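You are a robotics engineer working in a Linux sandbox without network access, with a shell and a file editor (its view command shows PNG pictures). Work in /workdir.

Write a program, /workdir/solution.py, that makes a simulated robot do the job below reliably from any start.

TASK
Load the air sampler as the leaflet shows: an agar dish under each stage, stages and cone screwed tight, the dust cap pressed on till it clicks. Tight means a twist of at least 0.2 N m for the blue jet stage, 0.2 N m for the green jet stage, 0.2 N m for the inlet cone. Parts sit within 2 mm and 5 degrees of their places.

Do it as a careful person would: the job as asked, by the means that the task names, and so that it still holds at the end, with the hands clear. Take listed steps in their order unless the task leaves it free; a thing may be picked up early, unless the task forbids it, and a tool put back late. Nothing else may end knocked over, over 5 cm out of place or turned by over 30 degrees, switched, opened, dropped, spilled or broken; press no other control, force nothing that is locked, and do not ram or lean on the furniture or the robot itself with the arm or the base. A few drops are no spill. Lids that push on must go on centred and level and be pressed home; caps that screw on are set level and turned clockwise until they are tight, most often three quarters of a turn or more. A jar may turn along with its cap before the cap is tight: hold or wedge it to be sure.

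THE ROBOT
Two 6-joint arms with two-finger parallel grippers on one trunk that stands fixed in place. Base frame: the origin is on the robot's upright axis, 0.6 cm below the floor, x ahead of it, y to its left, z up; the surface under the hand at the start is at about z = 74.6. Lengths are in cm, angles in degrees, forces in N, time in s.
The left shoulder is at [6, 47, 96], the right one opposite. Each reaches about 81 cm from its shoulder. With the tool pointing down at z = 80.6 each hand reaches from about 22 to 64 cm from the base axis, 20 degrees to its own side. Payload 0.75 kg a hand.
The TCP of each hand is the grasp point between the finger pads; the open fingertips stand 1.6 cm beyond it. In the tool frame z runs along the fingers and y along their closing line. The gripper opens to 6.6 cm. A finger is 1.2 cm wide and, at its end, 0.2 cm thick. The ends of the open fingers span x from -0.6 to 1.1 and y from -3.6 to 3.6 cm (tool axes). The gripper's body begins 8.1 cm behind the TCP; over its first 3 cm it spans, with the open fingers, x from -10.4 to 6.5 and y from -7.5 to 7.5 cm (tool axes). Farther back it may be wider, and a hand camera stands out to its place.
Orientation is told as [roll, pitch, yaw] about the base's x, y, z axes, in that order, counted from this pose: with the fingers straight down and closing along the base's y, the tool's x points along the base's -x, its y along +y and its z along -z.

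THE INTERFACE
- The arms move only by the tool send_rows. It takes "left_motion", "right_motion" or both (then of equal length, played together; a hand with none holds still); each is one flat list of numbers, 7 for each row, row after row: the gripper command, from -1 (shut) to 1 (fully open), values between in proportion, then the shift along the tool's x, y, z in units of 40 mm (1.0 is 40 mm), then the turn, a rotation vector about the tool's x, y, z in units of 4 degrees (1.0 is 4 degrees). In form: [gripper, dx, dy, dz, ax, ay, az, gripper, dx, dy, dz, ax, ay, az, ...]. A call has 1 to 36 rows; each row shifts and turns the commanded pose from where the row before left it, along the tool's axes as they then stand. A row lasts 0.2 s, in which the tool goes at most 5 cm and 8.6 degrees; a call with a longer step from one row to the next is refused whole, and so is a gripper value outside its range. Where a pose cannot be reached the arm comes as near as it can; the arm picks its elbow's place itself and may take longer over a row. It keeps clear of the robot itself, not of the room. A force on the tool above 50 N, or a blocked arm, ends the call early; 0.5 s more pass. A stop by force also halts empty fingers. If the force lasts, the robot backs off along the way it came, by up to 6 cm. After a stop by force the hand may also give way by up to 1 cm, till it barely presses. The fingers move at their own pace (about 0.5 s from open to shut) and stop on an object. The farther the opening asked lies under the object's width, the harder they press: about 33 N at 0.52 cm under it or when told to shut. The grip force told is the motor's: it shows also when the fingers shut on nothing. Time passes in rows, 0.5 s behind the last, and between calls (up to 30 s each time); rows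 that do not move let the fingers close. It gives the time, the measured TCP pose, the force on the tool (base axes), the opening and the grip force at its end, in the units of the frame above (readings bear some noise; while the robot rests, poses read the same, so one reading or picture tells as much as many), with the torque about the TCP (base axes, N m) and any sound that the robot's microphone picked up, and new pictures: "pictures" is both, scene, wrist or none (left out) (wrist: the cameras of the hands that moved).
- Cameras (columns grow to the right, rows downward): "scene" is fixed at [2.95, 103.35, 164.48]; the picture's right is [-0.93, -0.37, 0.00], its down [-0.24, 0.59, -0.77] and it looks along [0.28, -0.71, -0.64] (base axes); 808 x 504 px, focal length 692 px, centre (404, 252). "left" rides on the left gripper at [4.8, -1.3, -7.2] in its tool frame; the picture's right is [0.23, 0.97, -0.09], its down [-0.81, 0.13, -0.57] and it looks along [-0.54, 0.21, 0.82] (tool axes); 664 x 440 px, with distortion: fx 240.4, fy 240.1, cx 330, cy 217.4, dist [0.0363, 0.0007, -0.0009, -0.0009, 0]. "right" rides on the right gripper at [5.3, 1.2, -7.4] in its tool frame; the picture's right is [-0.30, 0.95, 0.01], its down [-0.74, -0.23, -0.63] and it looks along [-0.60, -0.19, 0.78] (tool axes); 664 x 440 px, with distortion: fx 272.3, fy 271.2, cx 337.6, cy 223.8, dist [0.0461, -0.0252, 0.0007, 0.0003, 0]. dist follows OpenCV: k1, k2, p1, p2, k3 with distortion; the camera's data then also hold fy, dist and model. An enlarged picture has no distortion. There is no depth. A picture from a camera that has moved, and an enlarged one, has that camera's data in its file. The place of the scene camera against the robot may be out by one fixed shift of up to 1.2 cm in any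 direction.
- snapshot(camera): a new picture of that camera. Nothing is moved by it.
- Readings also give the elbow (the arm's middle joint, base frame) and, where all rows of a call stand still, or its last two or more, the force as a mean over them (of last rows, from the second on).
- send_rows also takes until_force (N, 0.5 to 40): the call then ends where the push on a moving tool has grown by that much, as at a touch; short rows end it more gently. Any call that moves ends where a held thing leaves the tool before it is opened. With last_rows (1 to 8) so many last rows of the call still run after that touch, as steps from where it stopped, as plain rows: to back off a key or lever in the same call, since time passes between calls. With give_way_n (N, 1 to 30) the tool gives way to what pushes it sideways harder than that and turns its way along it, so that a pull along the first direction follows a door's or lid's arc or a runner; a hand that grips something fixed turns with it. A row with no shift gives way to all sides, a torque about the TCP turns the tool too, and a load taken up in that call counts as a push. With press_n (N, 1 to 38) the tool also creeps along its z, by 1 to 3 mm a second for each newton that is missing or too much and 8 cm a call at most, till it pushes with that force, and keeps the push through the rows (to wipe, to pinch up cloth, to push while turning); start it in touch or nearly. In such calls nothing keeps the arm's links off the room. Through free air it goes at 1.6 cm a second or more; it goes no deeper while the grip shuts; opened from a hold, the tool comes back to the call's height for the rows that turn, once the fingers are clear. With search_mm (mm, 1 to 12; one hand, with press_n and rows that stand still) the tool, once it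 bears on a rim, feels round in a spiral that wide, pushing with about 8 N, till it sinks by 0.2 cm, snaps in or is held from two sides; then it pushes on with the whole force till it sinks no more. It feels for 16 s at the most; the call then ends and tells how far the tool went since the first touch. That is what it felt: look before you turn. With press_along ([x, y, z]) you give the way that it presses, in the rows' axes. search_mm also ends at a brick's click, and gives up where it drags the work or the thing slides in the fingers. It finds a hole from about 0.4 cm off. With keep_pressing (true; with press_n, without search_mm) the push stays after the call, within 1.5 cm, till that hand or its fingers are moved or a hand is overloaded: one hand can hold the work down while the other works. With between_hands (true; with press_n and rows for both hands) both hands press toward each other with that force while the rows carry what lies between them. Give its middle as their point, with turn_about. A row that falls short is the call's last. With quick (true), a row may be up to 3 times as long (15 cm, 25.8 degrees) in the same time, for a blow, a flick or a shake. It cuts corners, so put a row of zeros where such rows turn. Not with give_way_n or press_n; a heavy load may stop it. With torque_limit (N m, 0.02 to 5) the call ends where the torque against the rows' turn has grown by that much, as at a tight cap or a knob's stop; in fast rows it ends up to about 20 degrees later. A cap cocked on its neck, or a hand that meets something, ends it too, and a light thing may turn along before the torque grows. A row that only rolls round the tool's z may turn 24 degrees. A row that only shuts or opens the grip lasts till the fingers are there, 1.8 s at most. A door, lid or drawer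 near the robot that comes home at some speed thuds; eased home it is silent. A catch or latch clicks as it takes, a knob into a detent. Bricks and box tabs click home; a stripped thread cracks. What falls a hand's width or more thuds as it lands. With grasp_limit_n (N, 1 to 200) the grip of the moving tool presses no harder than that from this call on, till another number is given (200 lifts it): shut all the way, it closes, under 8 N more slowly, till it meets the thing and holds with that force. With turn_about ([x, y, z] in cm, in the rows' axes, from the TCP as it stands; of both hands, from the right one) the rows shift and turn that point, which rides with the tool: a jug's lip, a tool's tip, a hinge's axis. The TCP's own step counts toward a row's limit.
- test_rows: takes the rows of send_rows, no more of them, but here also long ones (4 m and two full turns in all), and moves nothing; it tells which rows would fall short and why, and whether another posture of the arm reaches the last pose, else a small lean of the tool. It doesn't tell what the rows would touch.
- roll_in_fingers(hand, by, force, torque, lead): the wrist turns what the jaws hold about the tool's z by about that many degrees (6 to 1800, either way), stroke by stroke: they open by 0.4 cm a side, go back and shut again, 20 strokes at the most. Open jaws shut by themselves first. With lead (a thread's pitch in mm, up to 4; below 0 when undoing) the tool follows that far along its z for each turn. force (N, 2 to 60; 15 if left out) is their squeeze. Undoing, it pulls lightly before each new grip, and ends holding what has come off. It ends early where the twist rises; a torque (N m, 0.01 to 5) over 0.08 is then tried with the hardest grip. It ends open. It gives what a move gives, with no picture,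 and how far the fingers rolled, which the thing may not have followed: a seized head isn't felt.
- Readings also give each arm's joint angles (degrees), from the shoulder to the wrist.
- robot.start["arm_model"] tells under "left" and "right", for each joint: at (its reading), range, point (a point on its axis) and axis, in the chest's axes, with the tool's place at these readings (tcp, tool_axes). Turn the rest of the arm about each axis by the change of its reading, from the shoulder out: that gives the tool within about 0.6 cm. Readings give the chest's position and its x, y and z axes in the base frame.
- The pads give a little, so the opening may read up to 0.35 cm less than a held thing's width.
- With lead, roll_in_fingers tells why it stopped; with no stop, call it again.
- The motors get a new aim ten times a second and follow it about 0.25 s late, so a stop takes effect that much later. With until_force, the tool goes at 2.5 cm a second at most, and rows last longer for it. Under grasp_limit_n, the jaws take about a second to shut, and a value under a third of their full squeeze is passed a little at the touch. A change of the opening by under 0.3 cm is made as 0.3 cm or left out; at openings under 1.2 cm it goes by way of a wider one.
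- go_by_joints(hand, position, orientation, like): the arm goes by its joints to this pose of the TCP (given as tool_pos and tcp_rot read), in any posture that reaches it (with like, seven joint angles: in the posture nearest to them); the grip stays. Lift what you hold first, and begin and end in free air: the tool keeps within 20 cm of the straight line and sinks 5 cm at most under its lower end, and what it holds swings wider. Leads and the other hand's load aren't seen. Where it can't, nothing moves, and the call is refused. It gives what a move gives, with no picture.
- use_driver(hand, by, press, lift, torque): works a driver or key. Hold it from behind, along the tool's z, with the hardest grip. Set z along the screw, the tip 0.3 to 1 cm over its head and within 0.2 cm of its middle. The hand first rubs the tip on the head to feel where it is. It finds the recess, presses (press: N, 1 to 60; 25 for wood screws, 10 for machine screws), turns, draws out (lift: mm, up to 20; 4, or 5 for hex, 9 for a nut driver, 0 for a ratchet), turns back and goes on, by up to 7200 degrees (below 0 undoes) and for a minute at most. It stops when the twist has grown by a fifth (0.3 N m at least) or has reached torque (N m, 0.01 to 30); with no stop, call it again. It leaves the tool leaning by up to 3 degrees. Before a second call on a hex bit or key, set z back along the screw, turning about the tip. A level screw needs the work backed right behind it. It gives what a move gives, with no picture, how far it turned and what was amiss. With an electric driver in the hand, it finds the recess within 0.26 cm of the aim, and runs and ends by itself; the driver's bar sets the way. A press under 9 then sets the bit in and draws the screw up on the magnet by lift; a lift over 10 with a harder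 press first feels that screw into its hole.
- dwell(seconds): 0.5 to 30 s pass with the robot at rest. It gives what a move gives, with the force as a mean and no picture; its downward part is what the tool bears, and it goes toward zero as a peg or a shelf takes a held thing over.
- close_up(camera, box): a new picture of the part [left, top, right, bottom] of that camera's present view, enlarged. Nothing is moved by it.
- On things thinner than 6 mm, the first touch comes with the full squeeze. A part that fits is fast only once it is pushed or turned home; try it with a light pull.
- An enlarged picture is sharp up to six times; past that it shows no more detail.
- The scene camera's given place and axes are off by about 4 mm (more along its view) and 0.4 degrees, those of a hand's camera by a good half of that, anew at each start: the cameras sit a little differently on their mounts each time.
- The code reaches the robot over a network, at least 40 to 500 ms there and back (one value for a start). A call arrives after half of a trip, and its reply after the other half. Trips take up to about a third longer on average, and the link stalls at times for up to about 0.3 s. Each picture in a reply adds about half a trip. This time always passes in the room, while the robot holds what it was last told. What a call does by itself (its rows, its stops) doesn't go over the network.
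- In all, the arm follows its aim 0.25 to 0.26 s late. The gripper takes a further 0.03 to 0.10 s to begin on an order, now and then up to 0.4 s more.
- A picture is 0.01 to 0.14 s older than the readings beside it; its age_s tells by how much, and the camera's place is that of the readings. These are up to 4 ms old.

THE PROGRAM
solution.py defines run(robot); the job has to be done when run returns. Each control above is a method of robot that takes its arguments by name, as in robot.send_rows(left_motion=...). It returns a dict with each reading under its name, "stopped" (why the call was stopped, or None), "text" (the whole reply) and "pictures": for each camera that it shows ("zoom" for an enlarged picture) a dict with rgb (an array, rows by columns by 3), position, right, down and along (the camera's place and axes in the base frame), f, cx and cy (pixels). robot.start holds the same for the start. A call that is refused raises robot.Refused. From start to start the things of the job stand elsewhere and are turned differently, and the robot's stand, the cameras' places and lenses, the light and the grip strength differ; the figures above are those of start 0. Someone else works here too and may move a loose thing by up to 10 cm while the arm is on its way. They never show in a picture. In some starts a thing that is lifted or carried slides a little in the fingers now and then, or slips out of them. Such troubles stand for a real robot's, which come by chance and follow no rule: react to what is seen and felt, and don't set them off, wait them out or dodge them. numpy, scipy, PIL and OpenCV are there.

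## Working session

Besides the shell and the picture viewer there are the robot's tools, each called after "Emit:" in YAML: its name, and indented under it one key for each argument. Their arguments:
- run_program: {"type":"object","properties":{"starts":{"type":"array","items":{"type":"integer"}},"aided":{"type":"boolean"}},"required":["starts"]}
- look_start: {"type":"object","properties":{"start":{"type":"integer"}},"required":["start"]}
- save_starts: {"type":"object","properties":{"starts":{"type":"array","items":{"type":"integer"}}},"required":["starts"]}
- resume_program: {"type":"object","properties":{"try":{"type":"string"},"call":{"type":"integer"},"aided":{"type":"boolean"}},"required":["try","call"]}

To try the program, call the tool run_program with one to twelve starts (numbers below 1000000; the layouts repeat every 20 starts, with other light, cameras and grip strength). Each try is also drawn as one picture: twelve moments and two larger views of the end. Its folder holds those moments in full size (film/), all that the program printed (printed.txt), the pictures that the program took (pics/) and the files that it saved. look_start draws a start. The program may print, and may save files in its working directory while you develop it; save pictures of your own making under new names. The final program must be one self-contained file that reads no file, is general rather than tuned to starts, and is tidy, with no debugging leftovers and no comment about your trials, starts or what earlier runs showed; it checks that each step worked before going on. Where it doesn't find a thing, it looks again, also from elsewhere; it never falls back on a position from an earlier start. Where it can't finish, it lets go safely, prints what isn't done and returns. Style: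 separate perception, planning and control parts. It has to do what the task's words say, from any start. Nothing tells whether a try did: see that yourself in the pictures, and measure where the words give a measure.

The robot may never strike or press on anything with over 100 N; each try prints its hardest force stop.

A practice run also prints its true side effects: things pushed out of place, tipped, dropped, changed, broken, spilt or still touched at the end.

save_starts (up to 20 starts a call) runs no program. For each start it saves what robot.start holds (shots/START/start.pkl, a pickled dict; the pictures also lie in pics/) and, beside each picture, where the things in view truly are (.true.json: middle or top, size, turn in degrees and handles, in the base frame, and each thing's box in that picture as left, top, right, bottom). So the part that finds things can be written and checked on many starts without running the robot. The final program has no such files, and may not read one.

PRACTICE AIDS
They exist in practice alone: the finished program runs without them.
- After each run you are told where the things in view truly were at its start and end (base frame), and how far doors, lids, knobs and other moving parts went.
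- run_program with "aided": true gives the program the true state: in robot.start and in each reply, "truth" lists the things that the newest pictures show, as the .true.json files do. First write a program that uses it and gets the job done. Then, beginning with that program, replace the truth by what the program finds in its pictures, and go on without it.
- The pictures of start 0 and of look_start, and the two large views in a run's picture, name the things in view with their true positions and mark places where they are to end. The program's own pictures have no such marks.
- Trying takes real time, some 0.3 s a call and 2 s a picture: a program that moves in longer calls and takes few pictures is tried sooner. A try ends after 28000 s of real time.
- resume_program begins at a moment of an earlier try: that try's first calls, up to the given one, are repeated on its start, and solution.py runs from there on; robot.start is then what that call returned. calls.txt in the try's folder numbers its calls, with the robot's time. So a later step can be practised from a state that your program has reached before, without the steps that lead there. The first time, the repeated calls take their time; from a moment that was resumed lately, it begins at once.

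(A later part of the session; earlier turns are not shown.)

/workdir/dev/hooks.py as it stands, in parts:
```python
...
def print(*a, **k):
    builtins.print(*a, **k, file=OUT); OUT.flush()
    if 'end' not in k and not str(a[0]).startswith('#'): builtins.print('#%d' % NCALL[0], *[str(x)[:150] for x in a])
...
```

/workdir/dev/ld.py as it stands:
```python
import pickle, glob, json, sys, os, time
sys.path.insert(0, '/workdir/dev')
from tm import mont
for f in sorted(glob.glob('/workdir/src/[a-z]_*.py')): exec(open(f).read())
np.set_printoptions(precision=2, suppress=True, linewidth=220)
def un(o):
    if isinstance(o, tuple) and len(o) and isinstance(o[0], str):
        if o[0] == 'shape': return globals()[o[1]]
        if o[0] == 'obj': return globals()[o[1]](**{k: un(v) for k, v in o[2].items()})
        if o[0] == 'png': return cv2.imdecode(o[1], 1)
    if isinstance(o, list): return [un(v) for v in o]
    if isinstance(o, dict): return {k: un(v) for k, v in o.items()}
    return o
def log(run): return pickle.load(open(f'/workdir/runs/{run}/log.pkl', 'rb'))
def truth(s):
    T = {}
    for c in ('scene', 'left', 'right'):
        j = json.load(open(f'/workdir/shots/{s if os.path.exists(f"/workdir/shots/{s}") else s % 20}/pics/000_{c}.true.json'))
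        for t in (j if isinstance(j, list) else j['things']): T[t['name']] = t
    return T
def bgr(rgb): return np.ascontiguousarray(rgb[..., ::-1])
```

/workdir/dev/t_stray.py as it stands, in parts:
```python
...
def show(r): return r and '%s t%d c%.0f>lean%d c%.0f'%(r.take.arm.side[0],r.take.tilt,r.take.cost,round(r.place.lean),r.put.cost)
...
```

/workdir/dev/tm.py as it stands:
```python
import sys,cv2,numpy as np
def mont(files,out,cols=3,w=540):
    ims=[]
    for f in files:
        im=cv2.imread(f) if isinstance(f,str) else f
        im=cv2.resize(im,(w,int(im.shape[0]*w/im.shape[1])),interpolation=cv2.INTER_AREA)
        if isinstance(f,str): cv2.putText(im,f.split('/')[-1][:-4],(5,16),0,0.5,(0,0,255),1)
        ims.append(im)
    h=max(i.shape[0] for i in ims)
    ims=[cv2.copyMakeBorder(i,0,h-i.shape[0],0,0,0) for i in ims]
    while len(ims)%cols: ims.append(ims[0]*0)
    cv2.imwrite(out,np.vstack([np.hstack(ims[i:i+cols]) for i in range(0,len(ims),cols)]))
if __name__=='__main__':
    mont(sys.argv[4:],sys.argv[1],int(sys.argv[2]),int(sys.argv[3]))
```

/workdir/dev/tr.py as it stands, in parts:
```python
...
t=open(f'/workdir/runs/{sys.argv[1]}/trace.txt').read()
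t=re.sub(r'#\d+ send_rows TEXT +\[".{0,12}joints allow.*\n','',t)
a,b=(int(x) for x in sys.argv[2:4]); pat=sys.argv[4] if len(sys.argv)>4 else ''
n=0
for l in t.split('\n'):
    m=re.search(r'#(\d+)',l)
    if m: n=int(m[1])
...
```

```bash
cd /workdir && head -c 29000 src/f_job.py
```

```text
# ======================================================================================
# The job
# ======================================================================================

class Stuck(Exception):
    """The job can't be finished."""


def look(arm, guess, doubt, blockers=(), least=0.57):
    """Where the arm's camera sees a body that should be near a guess, or None."""
    box = arm.camera.box_round(guess.middle, guess.radius + doubt.across + 0.8)
    if box is None:
        return None
    match = fit_body(arm.view(box), guess, doubt, (arm.fingers, *blockers))
    surprise = min(angle_between(match.body.axis, guess.axis) / 40, 0.15)
    return match.body if match.quality > least + surprise else None


class Crew:
    """The two arms at the bench; one works while the other is parked."""

    def __init__(self, robot):
        self.link = Link(robot)
        self.arms = [Arm(self.link, "left"), Arm(self.link, "right")]
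        self.bench = Bench(Camera.of(robot.start["pictures"]["scene"]))
        self.parked = set()

    def park(self, arm):
        if arm not in self.parked:
            arm.follow(route(self.bench, arm, park_pose(arm)))
            self.parked.add(arm)

    def travel(self, arm, goal, opening=FULL_OPENING):
        self.park(self.arms[arm is self.arms[0]])
        self.parked.discard(arm)
        if not arm.load:
            arm.renew_aim()
            arm.asked_opening = opening
        arm.follow(route(self.bench, arm, within_reach(arm.linkage, goal)))

    def nearest_arm(self, point):
        return min(self.arms, key=lambda arm: flat_length(point[:2] - arm.linkage.shoulder[:2]))

    def take_bearings(self, arm, landmark, doubt):
        """Sets an arm's pose right by a look at a part of the stack; returns that part as it was seen, or None."""
        seen = look(arm, landmark, doubt)
        if seen:
            arm.correct(step=landmark.top - arm.level_by(seen).top)
        return seen

    def come_over(self, grasp, landmark, height):
        """Brings an empty hand over a part of the stack, and sets its pose right until a look confirms it."""
        arm, landmark = grasp.arm, replace(landmark, axis=Z)
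        for rise, swing in ((0, 0), (-1, 0), (2, 0), (0, 20), (-1, 20), (0, -20), (-1, -20)):
            turned = replace(grasp, heading=grasp.heading + swing)
            self.travel(arm, viewing_pose(self.bench, turned, landmark, height + rise))
            seen = self.take_bearings(arm, landmark, Doubt(3.2, 2.5, 5))
            if seen and seen.lean < 1.5:
                return
            if swing and not seen:
                arm.linkage = arm.motors
        raise Mishap("the sampler is not in sight")


class Surveyor:
    """Finds the sampler, the leaflet and the parts with the hands' cameras."""
    STEPS = [(ahead, side * left) for ahead, left in ((-6, 14), (8, 26), (10, 4), (-20, 8), (-8, 42), (20, 30), (-22, 30))
             for side in (1, -1)]
    SWINGS = (0, 35, -35)

    def __init__(self, crew):
        self.crew, self.bench = crew, crew.bench

    @property
    def spots(self):
        return [self.bench.spot(*step) for step in self.STEPS]

    def look_down(self, arm, spot, swing):
        """Takes a camera over a spot of the bench; tells whether the hand can get there."""
        pose = vantage(self.bench, arm, np.r_[spot[:2], self.bench.table], 36, swing)
        if pose:
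            self.crew.travel(arm, pose)
        return pose is not None

    def sightings(self, arm, wide, spot, reach):
        """Takes a closer look at each circle near a spot; yields the bodies with their tints."""
        bench, eye = self.bench, arm.camera.eye
        grey = np.median(wide.rgb[:len(wide.rgb) // 3], axis=(0, 1))
        blockers, known = [b for b in (arm.fingers, bench.sampler) if b], list(bench.stack)
        for middle in find_circles(wide, np.r_[spot[:2], bench.table], reach):
            box, sight = arm.camera.box_round(middle, 6.5), np.linspace(middle, eye, 80)
            explained = any(body.distance(sight).min() < 0 for body in known)
            if box and not explained and not (bench.leaflet and bench.leaflet.hides(middle, eye)):
                found = identify(arm.view(box), middle, bench.scale, blockers, grey)
                if found:
                    known.append(found[0])
                    yield found

    def measure(self, arm, socket):
        """The socket at its true size and place, from a look from either side."""
        pose, looks = require(vantage(self.bench, arm, socket.top, 22), "the sampler is out of reach"), []
        for flank in flanks(arm, pose, socket.foot):
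            self.crew.travel(arm, flank)
            socket = arm.level_by(require(look(arm, socket, Doubt(3, 2.5, 4), least=0.5), "the sampler is not in sight"))
            looks.append((arm.joints, socket.in_tool(arm.pose)))
        socket = arm.triangulate(looks)
        require(abs(socket.scale - 1) < 0.15, "the two looks at the sampler disagree")
        return socket

    def find_sampler(self):
        """Finds the sampler; its socket tells the size of the parts and the height of the bench."""
        bench = self.bench
        for swing, spot in itertools.product(self.SWINGS, self.spots):
            arm = self.crew.nearest_arm(spot)
            if not self.look_down(arm, spot, swing):
                continue
            wide = arm.view()
            socket = next((body for body, _ in self.sightings(arm, wide, spot, 20) if body.shape is SOCKET), None)
            if socket:
                heading = fit_housing(wide, socket).heading
                socket = self.measure(arm, arm.level_by(socket))
                bench.sampler, bench.stack = Sampler(socket, heading), [socket]
                bench.scale, bench.table = socket.scale, socket.at(-Sampler.HEIGHT)[2]
                bench.middle, bench.heading = socket.foot, heading
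                return
        raise Stuck("the sampler was not found")

    def read_order(self):
        """The names of the parts in the order that the leaflet shows."""
        bench = self.bench
        for left, swing in ((0, 0), (9, 0), (-9, 0), (18, 0), (-18, 0), (12, 30), (-12, -30)):
            leaflet = Leaflet(bench.spot(22, left), bench.heading + swing, 1.0)
            for _ in range(2):
                arm = self.crew.nearest_arm(leaflet.foot)
                self.crew.travel(arm, reading_pose(arm, leaflet))
                view = arm.view(arm.camera.box_round(leaflet.at(np.array([0, Leaflet.HEIGHT / 2])), 22))
                leaflet, quality = find_leaflet(view, leaflet)
                if quality < 0.5:
                    break
                order = read_leaflet(view, leaflet)
                if order:
                    bench.leaflet, bench.heading = leaflet, leaflet.heading
                    return order
        raise Stuck("the leaflet could not be read")

    def scan(self, spot, reach, swing):
        """Enters what stands near a spot in the bench's list; returns those things."""
        arm, bench = self.crew.nearest_arm(spot), self.bench
        if not self.look_down(arm, spot, swing):
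            return []
        levelled = flat_length(spot[:2] - bench.base.foot[:2]) < 20 and self.crew.take_bearings(arm, bench.tower, Doubt(4, 3, 5))
        seen = list(self.sightings(arm, arm.view(), spot, reach))
        bodies = [body for body, _ in seen]
        if bodies and not levelled:
            bodies = arm.correct(bodies, turn_onto(np.median([body.axis for body in bodies], axis=0), Z))
        return bench.enter([(replace(body, axis=Z), tint) for body, (_, tint) in zip(bodies, seen)
                            if bench.could_be_loose(body)])

    def search(self, names, first_spots=()):
        """Looks from one place after another until all these parts are known."""
        for swing, spot in itertools.product(self.SWINGS, (*first_spots, *self.spots)):
            if len(self.bench.named(names)) == len(names):
                return
            self.scan(spot, 24, swing)
        raise Stuck(f"not found: {', '.join(name for name in names if name not in self.bench.named(names))}")

    def locate(self, name, names):
        """Looks afresh at one of these parts and at what stands round it."""
        spots = []
        for swing in 2 * self.SWINGS:
            self.search(names, spots)
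            stale = self.bench.named(names)[name]
            spots = [stale.body.foot]
            seen = self.scan(spots[0], 15, swing)
            self.bench.things = self.bench.without(stale).things
            thing = self.bench.named(names).get(name)
            if thing in seen:
                return thing
        raise Mishap("it is not where it was seen")


class Carrier:
    """Takes single parts and puts them on the stack or on the bench."""

    def __init__(self, crew):
        self.crew, self.bench = crew, crew.bench
        self.grasp = self.thing = None      # how and from where the latest part was taken
        self.linkage_at_stack = None        # of the arm that took it, as set right over the stack

    def close_on(self, grasp, body, force):
        """Brings the open fingers from just beyond a body's end round it and shuts them; returns the body."""
        arm = grasp.arm
        arm.settle(grasp.over(body, 0.8), 0.3, 0.3)
        body = require(look(arm, body, Doubt(0.9, 0.8, 3), [self.bench.sampler]), "the part is not under the hand")
        arm.settle(grasp.over(body, 0.4), 0.08, 0.2)
        arm.glide(grasp.on(body), 0.3, nudge=True)
        arm.settle(grasp.on(body), 0.12, 0.1, tries=4)
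        require(np.linalg.norm(arm.pose.pos - grasp.on(body).pos) < 0.45, "the fingers do not get round the part")
        arm.set_fingers(0, force, rows=8)
        require(grasp.holds(body), "the fingers missed the part")
        return body

    def check_load(self):
        """Sees how the load lies in the fingers; returns it as it stands in the room."""
        arm = self.grasp.arm
        guess = arm.load.in_world(arm.pose)
        seen = look(arm, guess, Doubt(0.8, 0.8, 8)) or look(arm, guess, Doubt(1.5, 1.5, 25), least=0.5)
        arm.load = require(self.grasp.holds(guess) and seen, "the part is not in the fingers").in_tool(arm.pose)
        return seen

    def lift(self, grasp, body, force):
        arm = grasp.arm
        arm.load = self.close_on(grasp, body, force).in_tool(arm.pose)
        self.crew.link.snaps = 0
        self.bench.things, self.bench.newcomer = self.bench.without(self.thing).things, None
        arm.glide(arm.pose.shifted(2.5 * Z), 0.6)
        self.check_load()

    def take(self, grasp, thing, force):
        arm, body, bench = grasp.arm, thing.body, self.bench
        self.grasp, self.thing = grasp, thing
        self.crew.travel(arm, viewing_pose(bench, grasp, body, 4.5), grasp.opening_for(body))
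        seen = require(look(arm, body, Doubt(3, 2, 10 if thing.fallen else 5), [bench.sampler]), "the part has moved")
        thing.body = seen if thing.fallen else arm.level_by(seen)
        goal = grasp.over(thing.body, 0.8)
        arm.glide(goal.shifted(max((arm.pose.pos - goal.pos)[2] - 1, 0) * Z))
        self.lift(grasp, thing.body, force)

    def let_go(self, arm, opening):
        arm.set_fingers(opening)
        arm.load = None
        arm.glide(arm.pose.shifted(2 * Z), 0.6, free=False)

    def leave_at(self, body, fallen):
        """Enters the latest part where it should now be looked for."""
        self.thing.body, self.thing.fallen = body, fallen
        self.bench.things.append(self.thing)

    def set_down(self, grasp, place):
        """Lowers the load until it is borne, and lets go of it."""
        arm = grasp.arm
        self.crew.travel(arm, grasp.carrying(place.shifted(2.5 * Z)))
        self.check_load()
        for height in np.arange(1.2, -2.5, -0.4):
            arm.glide(grasp.carrying(place.shifted(height * Z)), 0.3, free=height > 1, nudge=True)
            st(arm, 'down', place.foot + height * Z)  #D
            if arm.load.in_world(arm.pose).foot[2] > place.foot[2] + height + 0.45:
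                break
        self.leave_at(place, fallen=place.lean > 1)
        self.let_go(arm, grasp.opening_for(place))

    def at_stack(self, grasp):
        return replace(grasp, heading=grasp.arm.bearing_of(self.bench.base.foot))

    def holding_at(self, foot):
        """The pose at the stack that holds the load upright with its foot at a point."""
        return self.at_stack(self.grasp).carrying(replace(self.grasp.arm.load, foot=foot, axis=Z))

    def bring(self, grasp, thing, force):
        """Takes a part and holds it over the stack, where the empty hand has taken its bearings before."""
        arm, bench = grasp.arm, self.bench
        self.crew.come_over(self.at_stack(grasp), bench.tower, 3.5)
        self.linkage_at_stack = arm.linkage
        self.take(grasp, thing, force)
        arm.linkage = self.linkage_at_stack
        self.crew.travel(arm, self.holding_at(bench.stack[-1].top + 2.3 * Z))

    def line_up(self, offset):
        """Brings the load from over the stack to just over the rim that it goes onto."""
        arm, bench, rim = self.grasp.arm, self.bench, self.bench.base.top
        seen = look(arm, bench.tower, Doubt(0.7, 0.5, 1), [self.check_load()], 0.5)
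        if seen:
            arm.correct(step=rim - seen.top)
        note('direct', seen and seen.top - rim)  #D
        if bench.stack[-1].shape is DISH:
            arm.settle(self.holding_at(bench.stack[-1].top + 0.4 * Z), 0.12, 0.25)
        arm.settle(self.holding_at(rim + offset + 0.28 * Z), 0.04, 0.14, tries=12)
        st(arm, 'above', rim)  #D

    def lower(self):
        """Lowers the load straight down to its seat; tells whether it got there without catching on the rim."""
        arm = self.grasp.arm
        start, foot, sink = arm.pose, arm.load.in_world(arm.pose).foot, arm.load.shape.sink
        for depth in np.linspace(0, sink, 2 + int(sink)) + 0.1:
            level = self.bench.base.top[2] - depth
            arm.glide(start.shifted((level - foot[2]) * Z), 0.2, free=False, nudge=True)
            load = self.check_load()
            st(arm, 'lower', self.bench.base.top)  #D
            if load.foot[2] > level + 0.68 or load.lean > 3:
                return False
        return True

    def put_on_stack(self):
        """Puts the load from over the stack onto its seat; where it catches, allows for its drift next time."""
        arm, bench, offset = self.grasp.arm, self.bench, np.zeros(3)
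        for _ in range(5):
            self.line_up(offset)
            if self.lower():
                bench.newcomer = bench.base.seat_for(arm.load.shape)
                return self.let_go(arm, self.grasp.opening_for(arm.load))
            print('CAUGHT')  #D
            offset = offset - 0.6 * (arm.load.in_world(arm.pose).foot - bench.base.top) * [1, 1, 0]
            arm.glide(arm.pose.shifted(1.5 * Z), 0.4, free=False)
            arm.glide(self.holding_at(bench.stack[-1].top + 2.3 * Z), 0.6)
        raise Mishap("it does not go on")

    def sits_true(self):
        """Looks at the newcomer; tells whether it is level, centred and down on its seat or thread."""
        arm, bench = self.grasp.arm, self.bench
        arm.linkage, seat = self.linkage_at_stack, bench.base.seat_for(bench.newcomer.shape)
        for height, doubt in ((2.2, Doubt(0.6, 0.8, 5)), (4, Doubt(2.4, 1.5, 15))):
            self.crew.travel(arm, viewing_pose(bench, self.at_stack(self.grasp), seat, height))
            body = look(arm, seat, doubt)
            if body and body.foot[2] > seat.foot[2] - 1.2 and body.lean < 9:
                bench.newcomer = body
                note('inspect', bench.shortfall, np.degrees(body.axis[:2])); truth(arm)  #D
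                return np.linalg.norm(bench.shortfall) < 0.6 and body.lean < 2.2
        bench.newcomer = None
        self.leave_at(seat, fallen=True)
        raise Mishap("it is not on its seat")

    def free_hands(self):
        """Puts back what is still held, and lifts the open hands."""
        for arm in set(self.crew.arms) - self.crew.parked:
            if arm.load and self.grasp.holds(arm.load):
                self.set_down(self.grasp, self.thing.body)
                continue
            if arm.load:
                self.leave_at(arm.load.in_world(arm.pose), fallen=True)
            self.let_go(arm, arm.opening + 1.3)


class Fastener:
    """Screws the newcomer tight or presses it home."""
    TIGHT = 0.26        # N m: what is asked, and a margin for the wrist's own friction
    AMPLE = 0.48        # N m
    LEAD = 0.2          # cm for each turn of a thread
    NEAR = 0.14         # cm: a part that is seen less far above its seat may be home
    PUSH = 36           # N

    def __init__(self, crew, carrier):
        self.crew, self.bench, self.carrier = crew, crew.bench, carrier

    def turn_on(self, stroke):
        """Turns the gripped newcomer, near its seat in short steps; returns the hand's turn and the greatest twist."""
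        arm, bench = stroke.grasp.arm, self.bench
        start, twists = arm.pose.shifted(-0.1 * Z), []
        slack = 360 * (bench.shortfall[2] - self.NEAR) / self.LEAD
        angles = [angle for angle in range(0, stroke.sweep, 5) if angle > slack or angle % 50 == 0] + [stroke.sweep]
        for first, last in zip(angles, angles[1:]):
            arm.follow(arc_path(arm.linkage, start, bench.newcomer.foot, first, last), free=False)
            twists.append(arm.twist)
            if arm.twist > self.AMPLE:
                break
        print('#   twists', (100 * np.array(twists)).round().astype(int), 'dz %.2f' % (arm.pose.pos - start.pos)[2], arm.opening, arm.reading('grasp_force'))  #D
        return angles[len(twists)], max(twists)

    def swing_back(self, stroke, angle):
        """Lets go of the newcomer after a turn by this angle, and goes back over it."""
        arm, body = stroke.grasp.arm, self.bench.newcomer
        above = stroke.grasp.over(body, 0.8)
        arm.set_fingers(FULL_OPENING)
        arm.follow([*straight_path(arm.linkage, arm.pose, above.turned(turn(-angle * Z), body.foot), 0.5),
                    *arc_path(arm.linkage, above, body.foot, angle, 0)])

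    def screw_tight(self, force):
        """Turns stroke by stroke, until a new grip meets ample twist at once or only slides round the tight part."""
        bench = self.bench
        stroke = require(plan_stroke(bench, self.crew.arms), "no hand can turn it")
        note('stroke', stroke.grasp.arm.side, stroke.grasp.tilt, stroke.sweep)  #D
        self.crew.come_over(stroke.grasp, bench.newcomer, 3.2)
        level, slid, most = np.inf, 0, 0        # where it has last sunk to; the turn and the greatest twist since then
        for _ in range(4 + 1000 // stroke.sweep):
            grip = force if bench.shortfall[2] > self.NEAR and most < self.TIGHT else FULL_GRIP
            bench.newcomer = self.carrier.close_on(stroke.grasp, bench.newcomer, grip)
            note('turned', bench.shortfall); truth(stroke.grasp.arm)  #D
            if bench.shortfall[2] < level - self.LEAD / 4:
                level, slid, most = bench.shortfall[2], 0, 0
            angle, twist = self.turn_on(stroke)
            self.swing_back(stroke, angle)
            firm = angle <= 20 and twist > self.AMPLE and bench.shortfall[2] < self.NEAR
            if firm or slid >= 240 and most > self.TIGHT:
                truth(stroke.grasp.arm)  #D
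                return
            slid, most = slid + angle, max(most, twist)
        raise Mishap("it does not get tight")

    def press_home(self):
        """Pushes the newcomer down with the fingertips, ever harder, until it has clicked."""
        bench, link = self.bench, self.crew.link
        grasp = self.carrier.at_stack(require(plan_stroke(bench, self.crew.arms), "no hand can press it").grasp)
        arm, touch = grasp.arm, pressing_pose(grasp, bench.newcomer.top)
        note('press', arm.side, grasp.tilt, bench.shortfall)  #D
        self.crew.come_over(grasp, bench.newcomer, 3.2)
        arm.set_fingers(1.3, rows=5)
        arm.settle(touch.shifted(0.4 * Z), 0.1, 0.2)
        arm.glide(touch.shifted(-0.1 * Z), 0.2, free=False, nudge=True)
        joints, snaps = arm.joints, link.snaps
        for force in range(6, self.PUSH + 15, 3):
            arm.send([arm.resting_aim(joints, -force * Z)] * 3)
            note('  depth', force, arm.pose.to_world(PINCH) - touch.to_world(PINCH), arm.reading("wrist_force").round())  #D
            if link.snaps > snaps or arm.reading("wrist_force")[2] > self.PUSH:
                break
        arm.glide(touch.shifted(1.5 * Z), 0.6, free=False)
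        arm.set_fingers(FULL_OPENING)
        require(self.carrier.sits_true(), "it does not sit true")
        require(link.snaps, "it has not clicked")


class Job:
    ATTEMPTS = 8

    def __init__(self, robot):
        self.crew = Crew(robot)
        self.bench, self.arms = self.crew.bench, self.crew.arms
        self.surveyor, self.carrier = Surveyor(self.crew), Carrier(self.crew)
        self.fastener = Fastener(self.crew, self.carrier)
        self.to_do = list(PARTS)

    def do(self):
        for arm in self.arms:
            calibrated = arm.calibrate_camera()
            self.crew.park(arm)
            if not calibrated:
                note('calib failed', arm.side)  #D
                arm.calibrate_camera()
        self.persist("sampler", self.surveyor.find_sampler)
        note('gauge', self.bench.scale * 100, self.bench.table)  #D
        self.to_do = self.persist("leaflet", self.surveyor.read_order)
        self.persist("parts", self.surveyor.search, self.to_do)
        report(self)  #D
        for name in self.to_do:
            thing = self.bench.named(self.to_do).get(name)
            if thing and not mounting_grasp(self.bench.when_due(name, self.to_do), self.arms, thing.body):
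                self.persist(name, self.relay, name)
        while self.to_do:
            name = self.to_do[0]
            NAME[0] = name  #D
            self.persist(name, self.mount, name)
            self.bench.accept_newcomer()
            self.to_do.pop(0)

    def persist(self, subject, step, *details):
        """Tries a step until it works, with free hands for each new attempt."""
        for attempt in range(self.ATTEMPTS):
            try:
                if attempt:
                    self.carrier.free_hands()
                return step(*details)
            except Mishap as mishap:
                print(f"{subject}: {mishap}")
        raise Stuck(f"trouble with the {subject}")

    def relay(self, name):
        """Moves a part to where a hand can take it for mounting."""
        thing = self.surveyor.locate(name, self.to_do)
        later = self.bench.when_due(name, self.to_do)
        relay = require(plan_relay(self.bench.without(thing), later, self.arms, thing.body), "there is no room to take it")
        note('RELAY', name, relay.take.arm.side, relay.take.tilt, relay.take.heading, relay.foot, relay.cost)  #D
        self.carrier.take(relay.take, thing, PARTS[name].grip_force)
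        self.carrier.set_down(relay.put, relay.foot)

    def fetch(self, name):
        thing = self.surveyor.locate(name, self.to_do)
        grasp = mounting_grasp(self.bench.without(thing), self.arms, thing.body)
        if not grasp:
            self.relay(name)
            raise Mishap("it had to be moved first")
        note('MOUNT', name, grasp.arm.side, grasp.tilt, grasp.heading, grasp.cost)  #D
        self.carrier.bring(grasp, thing, PARTS[name].grip_force)

    def place(self, name):
        """Gets a part to sit true on top of the stack."""
        carrier = self.carrier
        if not self.bench.newcomer:
            self.fetch(name)
            carrier.put_on_stack()
        if not carrier.sits_true():
            print('RESEAT')  #D
            carrier.lift(carrier.at_stack(carrier.grasp), self.bench.newcomer, PARTS[name].grip_force)
            carrier.put_on_stack()
            require(carrier.sits_true(), "it does not sit true")

    def mount(self, name):
        self.place(name)
        if PARTS[name].shape is CAP:
            self.fastener.press_home()
        elif PARTS[name].shape is not DISH:
            self.fastener.screw_tight(PARTS[name].grip_force)

    def clear_hands(self):
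        self.carrier.free_hands()
        for arm in self.arms:
            self.crew.park(arm)


def run(robot):
    job = Job(robot)
    try:
        job.do()
    except (Stuck, Mishap) as trouble:
        print(f"Stopped: {trouble}.")
    try:
        job.persist("hands", job.clear_hands)
    except Stuck:
        print("The hands could not be cleared.")
    print(f"Not done: {', '.join(job.to_do)}." if job.to_do else "The sampler is loaded.")
```

```bash
cd /workdir && cat dev/hooks.py dev/drop.py dev/tr.py dev/show.py dev/calls.py; ls runs | tail -30; nproc
```

```text
# ---- development hooks ----
import pickle, time, builtins, traceback
np.set_printoptions(precision=2, suppress=True, linewidth=220)
LOG = []; NCALL = [0]; NAME = ['']; OUT = open('trace.txt', 'w'); SUM = []
def print(*a, **k):
    builtins.print(*a, **k, file=OUT); OUT.flush()
    if 'end' not in k and not str(a[0]).startswith('#'): builtins.print('#%d' % NCALL[0], *[str(x)[:150] for x in a])
def note(*a): print('#%d' % NCALL[0], *['%.2f' % x if isinstance(x, float) else x for x in a])
def st(a, tag, ref=None):
    p = a.pose; b = a.load and a.load.in_world(p)
    note(tag, *(('foot-ref', b.foot - ref, 'tilt', np.degrees(b.axis[:2])) if ref is not None else ('pinch', p.to_world(PINCH))), 'F', a.reading('wrist_force').round(), 'T', a.reading('ft_torque'), 'w', a.opening, a.reading('grasp_force'))
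def truth(a):
    T = [t for t in a.link.readings.get('truth', []) if NAME[0] in t['name']]
    if 'truth' in a.link.robot.start:
        T = [t for t in a.link.call('snapshot', camera=a.side)['truth'] if NAME[0] in t['name']]
        note('TRUTH', [(t['centre'], t['foot_top_z'], t['yaw'], t['tilt']) for t in T])
def report(job):
    b = job.bench; LOG.append(('bench', _plain([(t.body, t.tint) for t in b.things]), _plain(b.sampler), _plain(b.leaflet), b.table, b.scale, job.to_do[:]))
    note('order', [n[:2] for n in job.to_do], 'sampler', b.sampler.socket.foot, b.sampler.heading, 'leaflet', b.leaflet.foot, 'things', len(b.things))
    for n, t in b.named(job.to_do).items(): note('  ', n, t.body.foot, float(np.degrees(np.angle(t.tint))), abs(t.tint))
def _plain(o):
    if isinstance(o, Shape) and isinstance(o.rings, tuple): return ('shape', [k for k in ('SOCKET', 'STAGE', 'DISH', 'CONE', 'CAP') if globals()[k] is o][0])
    if hasattr(o, '__dataclass_fields__'): return ('obj', type(o).__name__, {k: _plain(getattr(o, k)) for k in o.__dataclass_fields__})
    if isinstance(o, (list, tuple)): return [_plain(x) for x in o]
    return o
def _wrap():
    global fit_body, look
    call0 = Link.call
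    def call(self, name, **a):
        r = call0(self, name, **a); NCALL[0] += 1
        LOG.append(('call', NCALL[0], name, a, {k: v for k, v in r.items() if k != 'pictures'}))
        extra = [l for l in r['text'].split('\n') if not l.startswith(('left_', 'right_', 'chest', 'time_s', 'taken', 'stopped', 'stops so')) and 'f, cx and cy' not in l and 'joints allow' not in l]
        if r['stopped'] or extra: note(name, 'STOP' if r['stopped'] else 'TEXT', r['stopped'] or '', extra)
        return r
    Link.call = call
    view0 = Arm.view
    def view(self, box=None):
        v = view0(self, box); LOG.append(('view', NCALL[0], ('png', cv2.imencode('.png', v.rgb)[1]), _plain(v.camera), _plain(self.fingers))); return v
    Arm.view = view
    learn0 = Friction.learn
    def learn(self, q, aim, senses):
        LOG.append(('lag', NCALL[0], self.linkage.sense, q, aim, senses, self.lag(q, senses))); learn0(self, q, aim, senses)
    Friction.learn = learn
    settle0 = Arm.settle
    def settle(self, goal, *a, **k):
        n = NCALL[0]; r = settle0(self, goal, *a, **k); LOG.append(('settle', n, NCALL[0] - n, a, self.pose.to_world(PINCH) - goal.to_world(PINCH))); return r
    Arm.settle = settle
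    fit0 = fit_body
    def fit_body(view, guess, doubt, blockers=()):
        m = fit0(view, guess, doubt, blockers)
        LOG.append(('fit', NCALL[0], _plain(guess), _plain(doubt), _plain(blockers), _plain(m))); LAST[0] = m
        return m
    look0 = look
    def look(arm, guess, *a, **k):
        LAST[0] = None; b = look0(arm, guess, *a, **k); m = LAST[0]
        if m: note('   look', _plain(guess.shape)[1], float(m.quality), m.body.middle - guess.middle, np.degrees((m.body.axis - guess.axis)[:2]).round(1), '' if b else 'REJECTED')
        else: note('   look: out of view')
        return b
LAST = [None]
_wrap()
_run0 = run
def run(robot):
    try: _run0(robot)
    except Exception: print('CRASH', traceback.format_exc()[-140:]); print('#', traceback.format_exc())
    finally: pickle.dump(LOG, open('log.pkl', 'wb'))

# ---- drop experiment ----
def _do(self):
    for arm in self.arms:
        arm.calibrate_camera(); self.crew.park(arm)
    self.persist("sampler", self.surveyor.find_sampler)
    self.to_do = self.persist("leaflet", self.surveyor.read_order)
    self.persist("parts", self.surveyor.search, self.to_do)
    report(self); b = self.bench
    rnd = np.random.default_rng(int(b.table * 1e4))
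    for name in self.to_do[:]:
        NAME[0] = name
        try:
            thing = self.surveyor.locate(name, self.to_do)
            g = cheapest(grasp_at_tilt(b.without(thing), a, thing.body, t) for a in self.arms for t in (24, 36))
            if not g: continue
            arm = g.arm; self.carrier.take(g, thing, PARTS[name].grip_force)
            S = b.free_spots(); S = S[(flat_length(S - arm.linkage.shoulder) < 50) & (S[:, 0] > 36)]
            spot = S[b.distance(S + Z).argmax()]
            self.crew.travel(arm, pinch_pose(spot + rnd.uniform(10, 16) * Z, arm.bearing_of(spot), g.tilt - rnd.uniform(10, 60)))
            self.carrier.let_go(arm, 6.6); self.to_do.remove(name)
            self.surveyor.look_down(arm, spot, 0); arm.view(); n = NCALL[0]
            T = [t for c in (arm.side, 'scene') for t in arm.link.call('snapshot', camera=c)['truth'] if name in t['name']]
            if not T: print(name, 'lost'); continue
            c = np.array(T[0]['centre']); print(name[:6], n, T[0]['tilt'], (c - spot).round())
            LOG.append(('drop', n, name, spot, T[0], _plain([t.body for t in b.things])))
            b.things.append(Thing(Body(thing.body.shape, np.r_[c[:2], b.table], Z, b.scale), 9j))
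            box = arm.camera.box_round(c, 6.5)
            if box: arm.view(box)
            a2 = self.crew.nearest_arm(c); p = vantage(b, a2, c, 22, 30)
            if p: self.crew.travel(a2, p); a2.view(a2.camera.box_round(c, 6.5))
        except Mishap as m:
            print(name, m); self.carrier.free_hands()
    self.to_do = []
Job.do = _do
import sys,re
t=open(f'/workdir/runs/{sys.argv[1]}/trace.txt').read()
t=re.sub(r'#\d+ send_rows TEXT +\[".{0,12}joints allow.*\n','',t)
a,b=(int(x) for x in sys.argv[2:4]); pat=sys.argv[4] if len(sys.argv)>4 else ''
n=0
for l in t.split('\n'):
    m=re.search(r'#(\d+)',l)
    if m: n=int(m[1])
    if a<=n<=b and ((not re.search(pat[1:],l)) if pat.startswith('!') else re.search(pat,l)): print(re.sub(r'(?<![\d])0\.(?=\d)','.',re.sub(r' +',' ',l).replace('[ ','[').replace(' ]',']'))[:230])
exec(open('/workdir/dev/ld.py').read())
ims=[]
for spec in sys.argv[1:]:
    run,ns=spec.split(':'); L=log(run)
    for n in map(int,ns.split(',')):
        v=[e for e in L if e[0]=='view' and e[1]==n][0]; im=bgr(un(v[2])); cam=un(v[3])
        F=[e for e in L if e[0]=='fit' and e[1]==n]
        if F:
            f=max(F,key=lambda e:un(e[5]).quality); m=un(f[5])
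            for p in Sketch(cam,m.body,un(f[4]),0.3).pixels: cv2.circle(im,tuple(int(x) for x in np.clip(p+.5,-999,9999)),1,(255,0,255),-1)
            cv2.putText(im,' '.join('%.2f'%un(e[5]).quality for e in F),(5,50),0,0.8,(0,0,255),2)
        cv2.putText(im,str(n),(5,24),0,0.8,(0,0,255),2); ims.append(im)
mont(ims,'/workdir/view/show.png',min(len(ims),3) if len(ims)!=4 else 2,520 if len(ims)<5 else 440)
exec(open('/workdir/dev/ld.py').read())
L=log(sys.argv[1]); a,b=int(sys.argv[2]),int(sys.argv[3])
for e in L:
    if e[0]=='call' and a<=e[1]<=b:
        r=e[4]; arg=e[3]
        side='left' if 'left_motion' in arg else 'right'
        if e[2]!='send_rows': print(e[1],e[2]); continue
        print(e[1],'t%.0f'%r['time_s'],side[0],len(arg[side+'_motion'])//7,{k:v for k,v in arg.items() if 'motion' not in k} or '',np.array(r[side+'_tool_pos']),np.array(r[side+'_tcp_rot']).round(),r[side+'_gripper_width'],r[side+'_grasp_force'],np.array(r[side+'_wrist_force']).round(),np.array(r[side+'_ft_torque']),(r['stopped'] or '')[:70], r.get('sound') or '')
020_start108
020_start111
020_start117
020_start118
021_start111
022_start111
023_start104
023_start106
023_start107
023_start108
023_start109
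023_start110
023_start111
023_start112
024_start200
024_start201
024_start202
024_start203
024_start205
024_start213
024_start214
024_start215
024_start216
024_start217
024_start218
024_start219
025_start200
025_start201
025_start202
025_start219
2
```

View /workdir/start0/pics/000_scene.png

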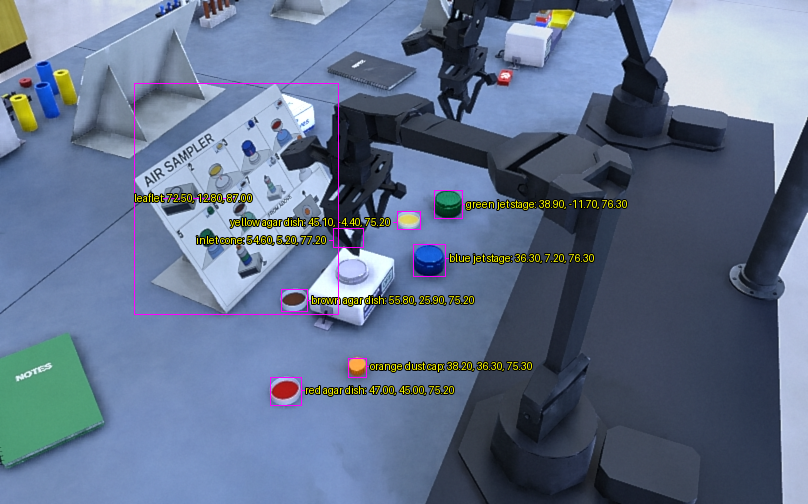

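```bash
cd /workdir && for r in 201 219; do echo == $r; cat runs/025_start$r/printed.txt | cut -c1-200 | head -30; ls runs/025_start$r runs/025_start$r/film | head -30; done
```

```text
== 201
#58 red ag 56 0 [-1. -0.  1.]
#89 blue j 87 0 [-4. -3.  2.]
#119 yellow 117 0 [-3.  0.  1.]
#151 green jet stage lost
#178 brown agar dish lost
#202 inlet cone lost
#228 dust cap lost
#231 The sampler is loaded.
runs/025_start201:
calls.txt
film
film.png
log.pkl
pics
printed.txt
solution.py
trace.txt

runs/025_start201/film:
00_0s.png
01_28s.png
02_56s.png
03_83s.png
04_110s.png
05_133s.png
06_177s.png
07_219s.png
08_269s.png
09_334s.png
10_381s.png
11_444s.png
== 219
#63 red agar dish the part has moved
#97 yellow 95 0 [ 0. -1.  1.]
#132 green  130 180 [-10.  -6.   2.]
#162 brown  160 0 [ 1. -1.  3.]
#191 inlet cone lost
#210 CRASH _do
    spot = S[b.distance(S + Z).argmax()]
             ~~~~~~~~~~~~~~~~~~~~~~~~^^
ValueError: attempt to get argmax of an empty sequence

runs/025_start219:
calls.txt
film
film.png
log.pkl
pics
printed.txt
solution.py
trace.txt

runs/025_start219/film:
00_0s.png
01_27s.png
02_50s.png
03_78s.png
04_105s.png
05_132s.png
06_158s.png
07_200s.png
08_255s.png
09_314s.png
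10_356s.png
11_415s.png
```

View /workdir/runs/025_start201/film.png

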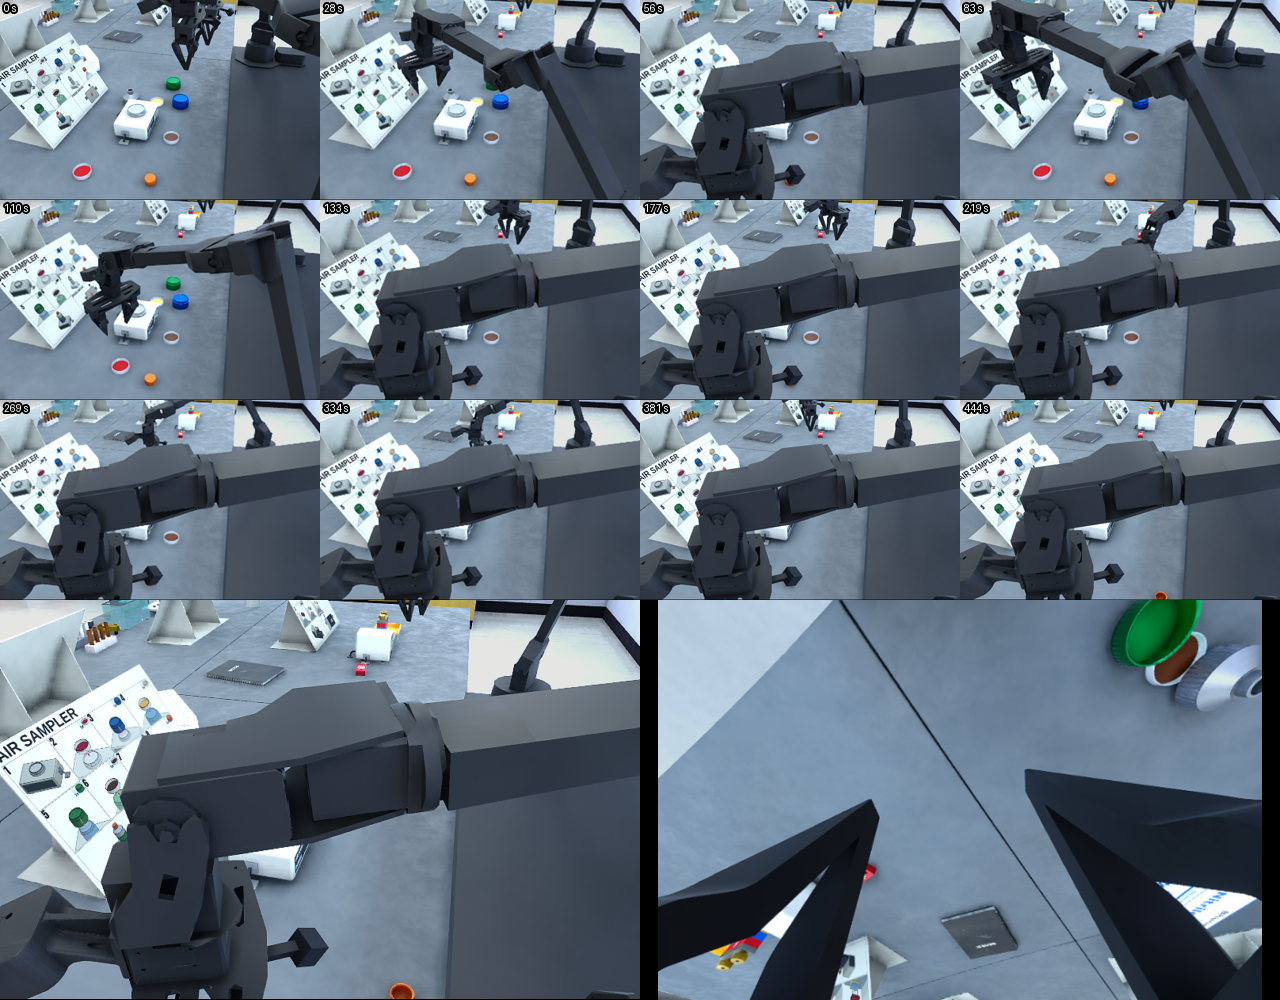

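```bash
cd /workdir && python3 - <<'E'
exec(open('/workdir/dev/ld.py').read())
L=log('025_start201')
for e in L:
    if e[0]=='call' and e[2]=='snapshot':
        print(e[1],e[3],[t['name'] for t in e[4].get('truth',[])], e[4]['text'][-150:].replace('\n','|') if e[1]>140 and e[1]<160 else '')
E
python3 dev/tr.py 025_start219 45 64 | head -20
```

```text
57 {'camera': 'left'} ['red agar dish', 'yellow agar dish', 'brown agar dish', 'blue jet stage', 'green jet stage', 'inlet cone', 'orange dust cap'] 
58 {'camera': 'scene'} ['red agar dish', 'yellow agar dish', 'brown agar dish', 'blue jet stage', 'green jet stage', 'inlet cone', 'orange dust cap'] 
88 {'camera': 'right'} ['red agar dish', 'yellow agar dish', 'brown agar dish', 'blue jet stage', 'green jet stage', 'inlet cone', 'orange dust cap'] 
89 {'camera': 'scene'} ['red agar dish', 'yellow agar dish', 'brown agar dish', 'blue jet stage', 'green jet stage', 'inlet cone', 'orange dust cap'] 
118 {'camera': 'right'} ['red agar dish', 'yellow agar dish', 'brown agar dish', 'blue jet stage', 'green jet stage', 'inlet cone', 'orange dust cap'] 
119 {'camera': 'scene'} ['red agar dish', 'yellow agar dish', 'brown agar dish', 'blue jet stage', 'green jet stage', 'inlet cone', 'orange dust cap'] 
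150 {'camera': 'right'} [] taken
151 {'camera': 'scene'} [] taken
177 {'camera': 'right'} [] 
178 {'camera': 'scene'} [] 
201 {'camera': 'right'} [] 
202 {'camera': 'scene'} [] 
227 {'camera': 'left'} [] 
228 {'camera': 'scene'} [] 
#49 look Shape .90 [.51 -.45 -.16] [-.1 .2] 
#54 order ['re', 'bl', 'ye', 'gr', 'br', 'in', 'du'] sampler [44.04 -8.3 79.4] -1.96 leaflet [71.72 -13.18 73.54] things 7
#54 red agar dish [57.28 -21.78 73.26] -3.00 1.37
#54 blue jet stage [61.31 .11 73.14] -158.28 .74
#54 yellow agar dish [32.35 -6.41 73.32] 39.57 1.23
#54 green jet stage [38.91 -26.55 73.21] 133.52 .65
#54 brown agar dish [61.32 16.39 73.42] 15.00 .49
#54 inlet cone [28.77 -22.17 73.28] 40.76 .08
#54 dust cap [41.16 8.42 73.24] 24.25 1.56
#57 look Shape .88 [-.11 .05 .91] [.3 2.1] 
#63 look DISH .07 [-1.35 2.59 2.18] [1.3 1.1] REJECTED
red agar dish the part has moved
```

```bash
cd /workdir && grep -h -i -E "left the|leaves|slip|no longer" runs/0*/trace.txt | cut -c1-160 | sed 's/#[0-9]* //' | sort | uniq -c | sort -rn | head; echo; for f in runs/01[5-9]*/printed.txt runs/02[0-4]*/printed.txt; do if grep -q -i -E "left the|slip|no longer|not in the fingers" $f; then echo "$(dirname $f | cut -c6-): $(grep -i -E -A2 'left the|slip|no longer|not in the fingers' $f | cut -c1-60 | tr '\n' '|' | cut -c1-260) ... $(tail -1 $f | cut -c1-40)"; fi; done
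```

```text
      4 send_rows STOP stopped in row 5 (left hand): the held thing left the tool; the commanded pose is now the measured one []
      3 send_rows STOP stopped in row 4 (left hand): the held thing left the tool; the commanded pose is now the measured one []
      3 blue jet stage: stopped in row 5 (left hand): the held thing left the tool; the commanded pose is now the measured one
      2 send_rows STOP stopped in row 6 (left hand): the held thing left the tool; the commanded pose is now the measured one []
      2 green jet stage: stopped in row 1 (left hand): the held thing left the tool; the commanded pose is now the measured one
      2 blue jet stage: stopped in row 4 (left hand): the held thing left the tool; the commanded pose is now the measured one
      1 yellow agar dish: stopped in row 18 (left hand): the held thing left the tool; the commanded pose is now the measured one
      1 send_rows STOP stopped in row 9 (right hand): the held thing left the tool; the commanded pose is now the measured one []
      1 send_rows STOP stopped in row 8 (right hand): the held thing left the tool; the commanded pose is now the measured one []
      1 send_rows STOP stopped in row 7 (right hand): the held thing left the tool; the commanded pose is now the measured one []

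017_start101: #141 blue jet stage: stopped in row 1 (left hand): the held |#244 blue jet stage: stopped in row 5 (left hand): the held |#458 green jet stage: stopped in row 1 (left hand): the held|#486 green jet stage: stopped in row 1 (left hand): the held|#560 green jet s ... #902 The sampler is loaded.
017_start108: #378 green jet stage: stopped in row 6 (left hand): the held|#399 green jet stage: stopped in row 4 (left hand): the forc|#432 green jet stage: stopped in row 3 (left hand): the forc| ... #435 Not done: green jet stage, red agar
017_start113: #451 green jet stage: stopped in row 6 (right hand): the hel|#592 RESEAT|#826 The sampler is loaded.| ... #826 The sampler is loaded.
018_start102: #499 inlet cone: stopped in row 8 (right hand): the held thi|#746 dust cap: it has not clicked|#772 dust cap: it has not clicked| ... #875 Not done: dust cap.
018_start105: #219 blue jet stage: stopped in row 7 (left hand): the held |#425 Stopped: not found: blue jet stage.|#428 Not done: blue jet stage, yellow agar dish, green jet s| ... #428 Not done: blue jet stage, yellow ag
020_start104: #113 red agar dish: stopped in row 4 (right hand): the held |#118 RESEAT|#353 green jet stage: stopped in row 9 (right hand): the hel|#537 Stopped: not found: green jet stage.|#540 Not done: green jet stage, yellow agar dish, inlet cone| ... #540 Not done: green jet stage, yellow a
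020_start105: #233 yellow agar dish: stopped in row 18 (left hand): the he|#308 CAUGHT|#321 CAUGHT| ... #785 The sampler is loaded.
020_start108: #195 blue jet stage: stopped in row 4 (left hand): the held |#202 RESEAT|#211 blue jet stage: the fingers missed the part|--|#227 blue jet stage: stopped in row 6 (left hand): the held |#232 RESEAT|#241 blue jet stage: stopped in row 5 (left hand): the held |# ... #272 Not done: blue jet stage, yellow ag
020_start118: #586 inlet cone: stopped in row 7 (right hand): the held thi|#845 inlet cone: stopped in row 3 (right hand): the held thi|#1001 CAUGHT|#1019 CAUGHT| ... #1063 The sampler is loaded.
023_start107: #237 blue jet stage: stopped in row 4 (left hand): the held |#780 The sampler is loaded.| ... #780 The sampler is loaded.
024_start201: #84 blue jet stage: stopped in row 16 (left hand): the held |#90 blue jet stage: it is not on the sampler|#318 Stopped: not found: blue jet stage.| ... #321 Not done: blue jet stage, yellow ag
024_start205: #722 inlet cone: stopped in row 4 (left hand): the held thin|#945 The sampler is loaded.| ... #945 The sampler is loaded.
```

```bash
cd /workdir && python3 - <<'E'
exec(open('/workdir/dev/ld.py').read())
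ims=[]
for run in ('025_start202','025_start219'):
    L=log(run)
    V={e[1]:e for e in L if e[0]=='view'}
    for e in L:
        if e[0]=='drop' and e[4]['tilt']>5:
            n=e[1]; ns=[k for k in V if n<=k<=n+9][:3]; print(run,ns,e[2],e[4]['centre'],e[4]['tilt'])
            ims+= [bgr(un(V[k][2])) for k in ns]
mont(ims,'/workdir/view/show.png',3,400)
E
```

```text
025_start202 [195, 198, 201] green jet stage [31.6, -19.8, 76.8] 90
025_start202 [227, 230, 233] red agar dish [31.2, 20.1, 75.1] 18
025_start202 [257, 260, 263] inlet cone [46.5, -28.1, 76.3] 125
025_start202 [286, 289, 292] dust cap [66.9, 24.1, 75.2] 90
025_start219 [130, 133, 136] green jet stage [30.4, -32.3, 75.4] 180
```

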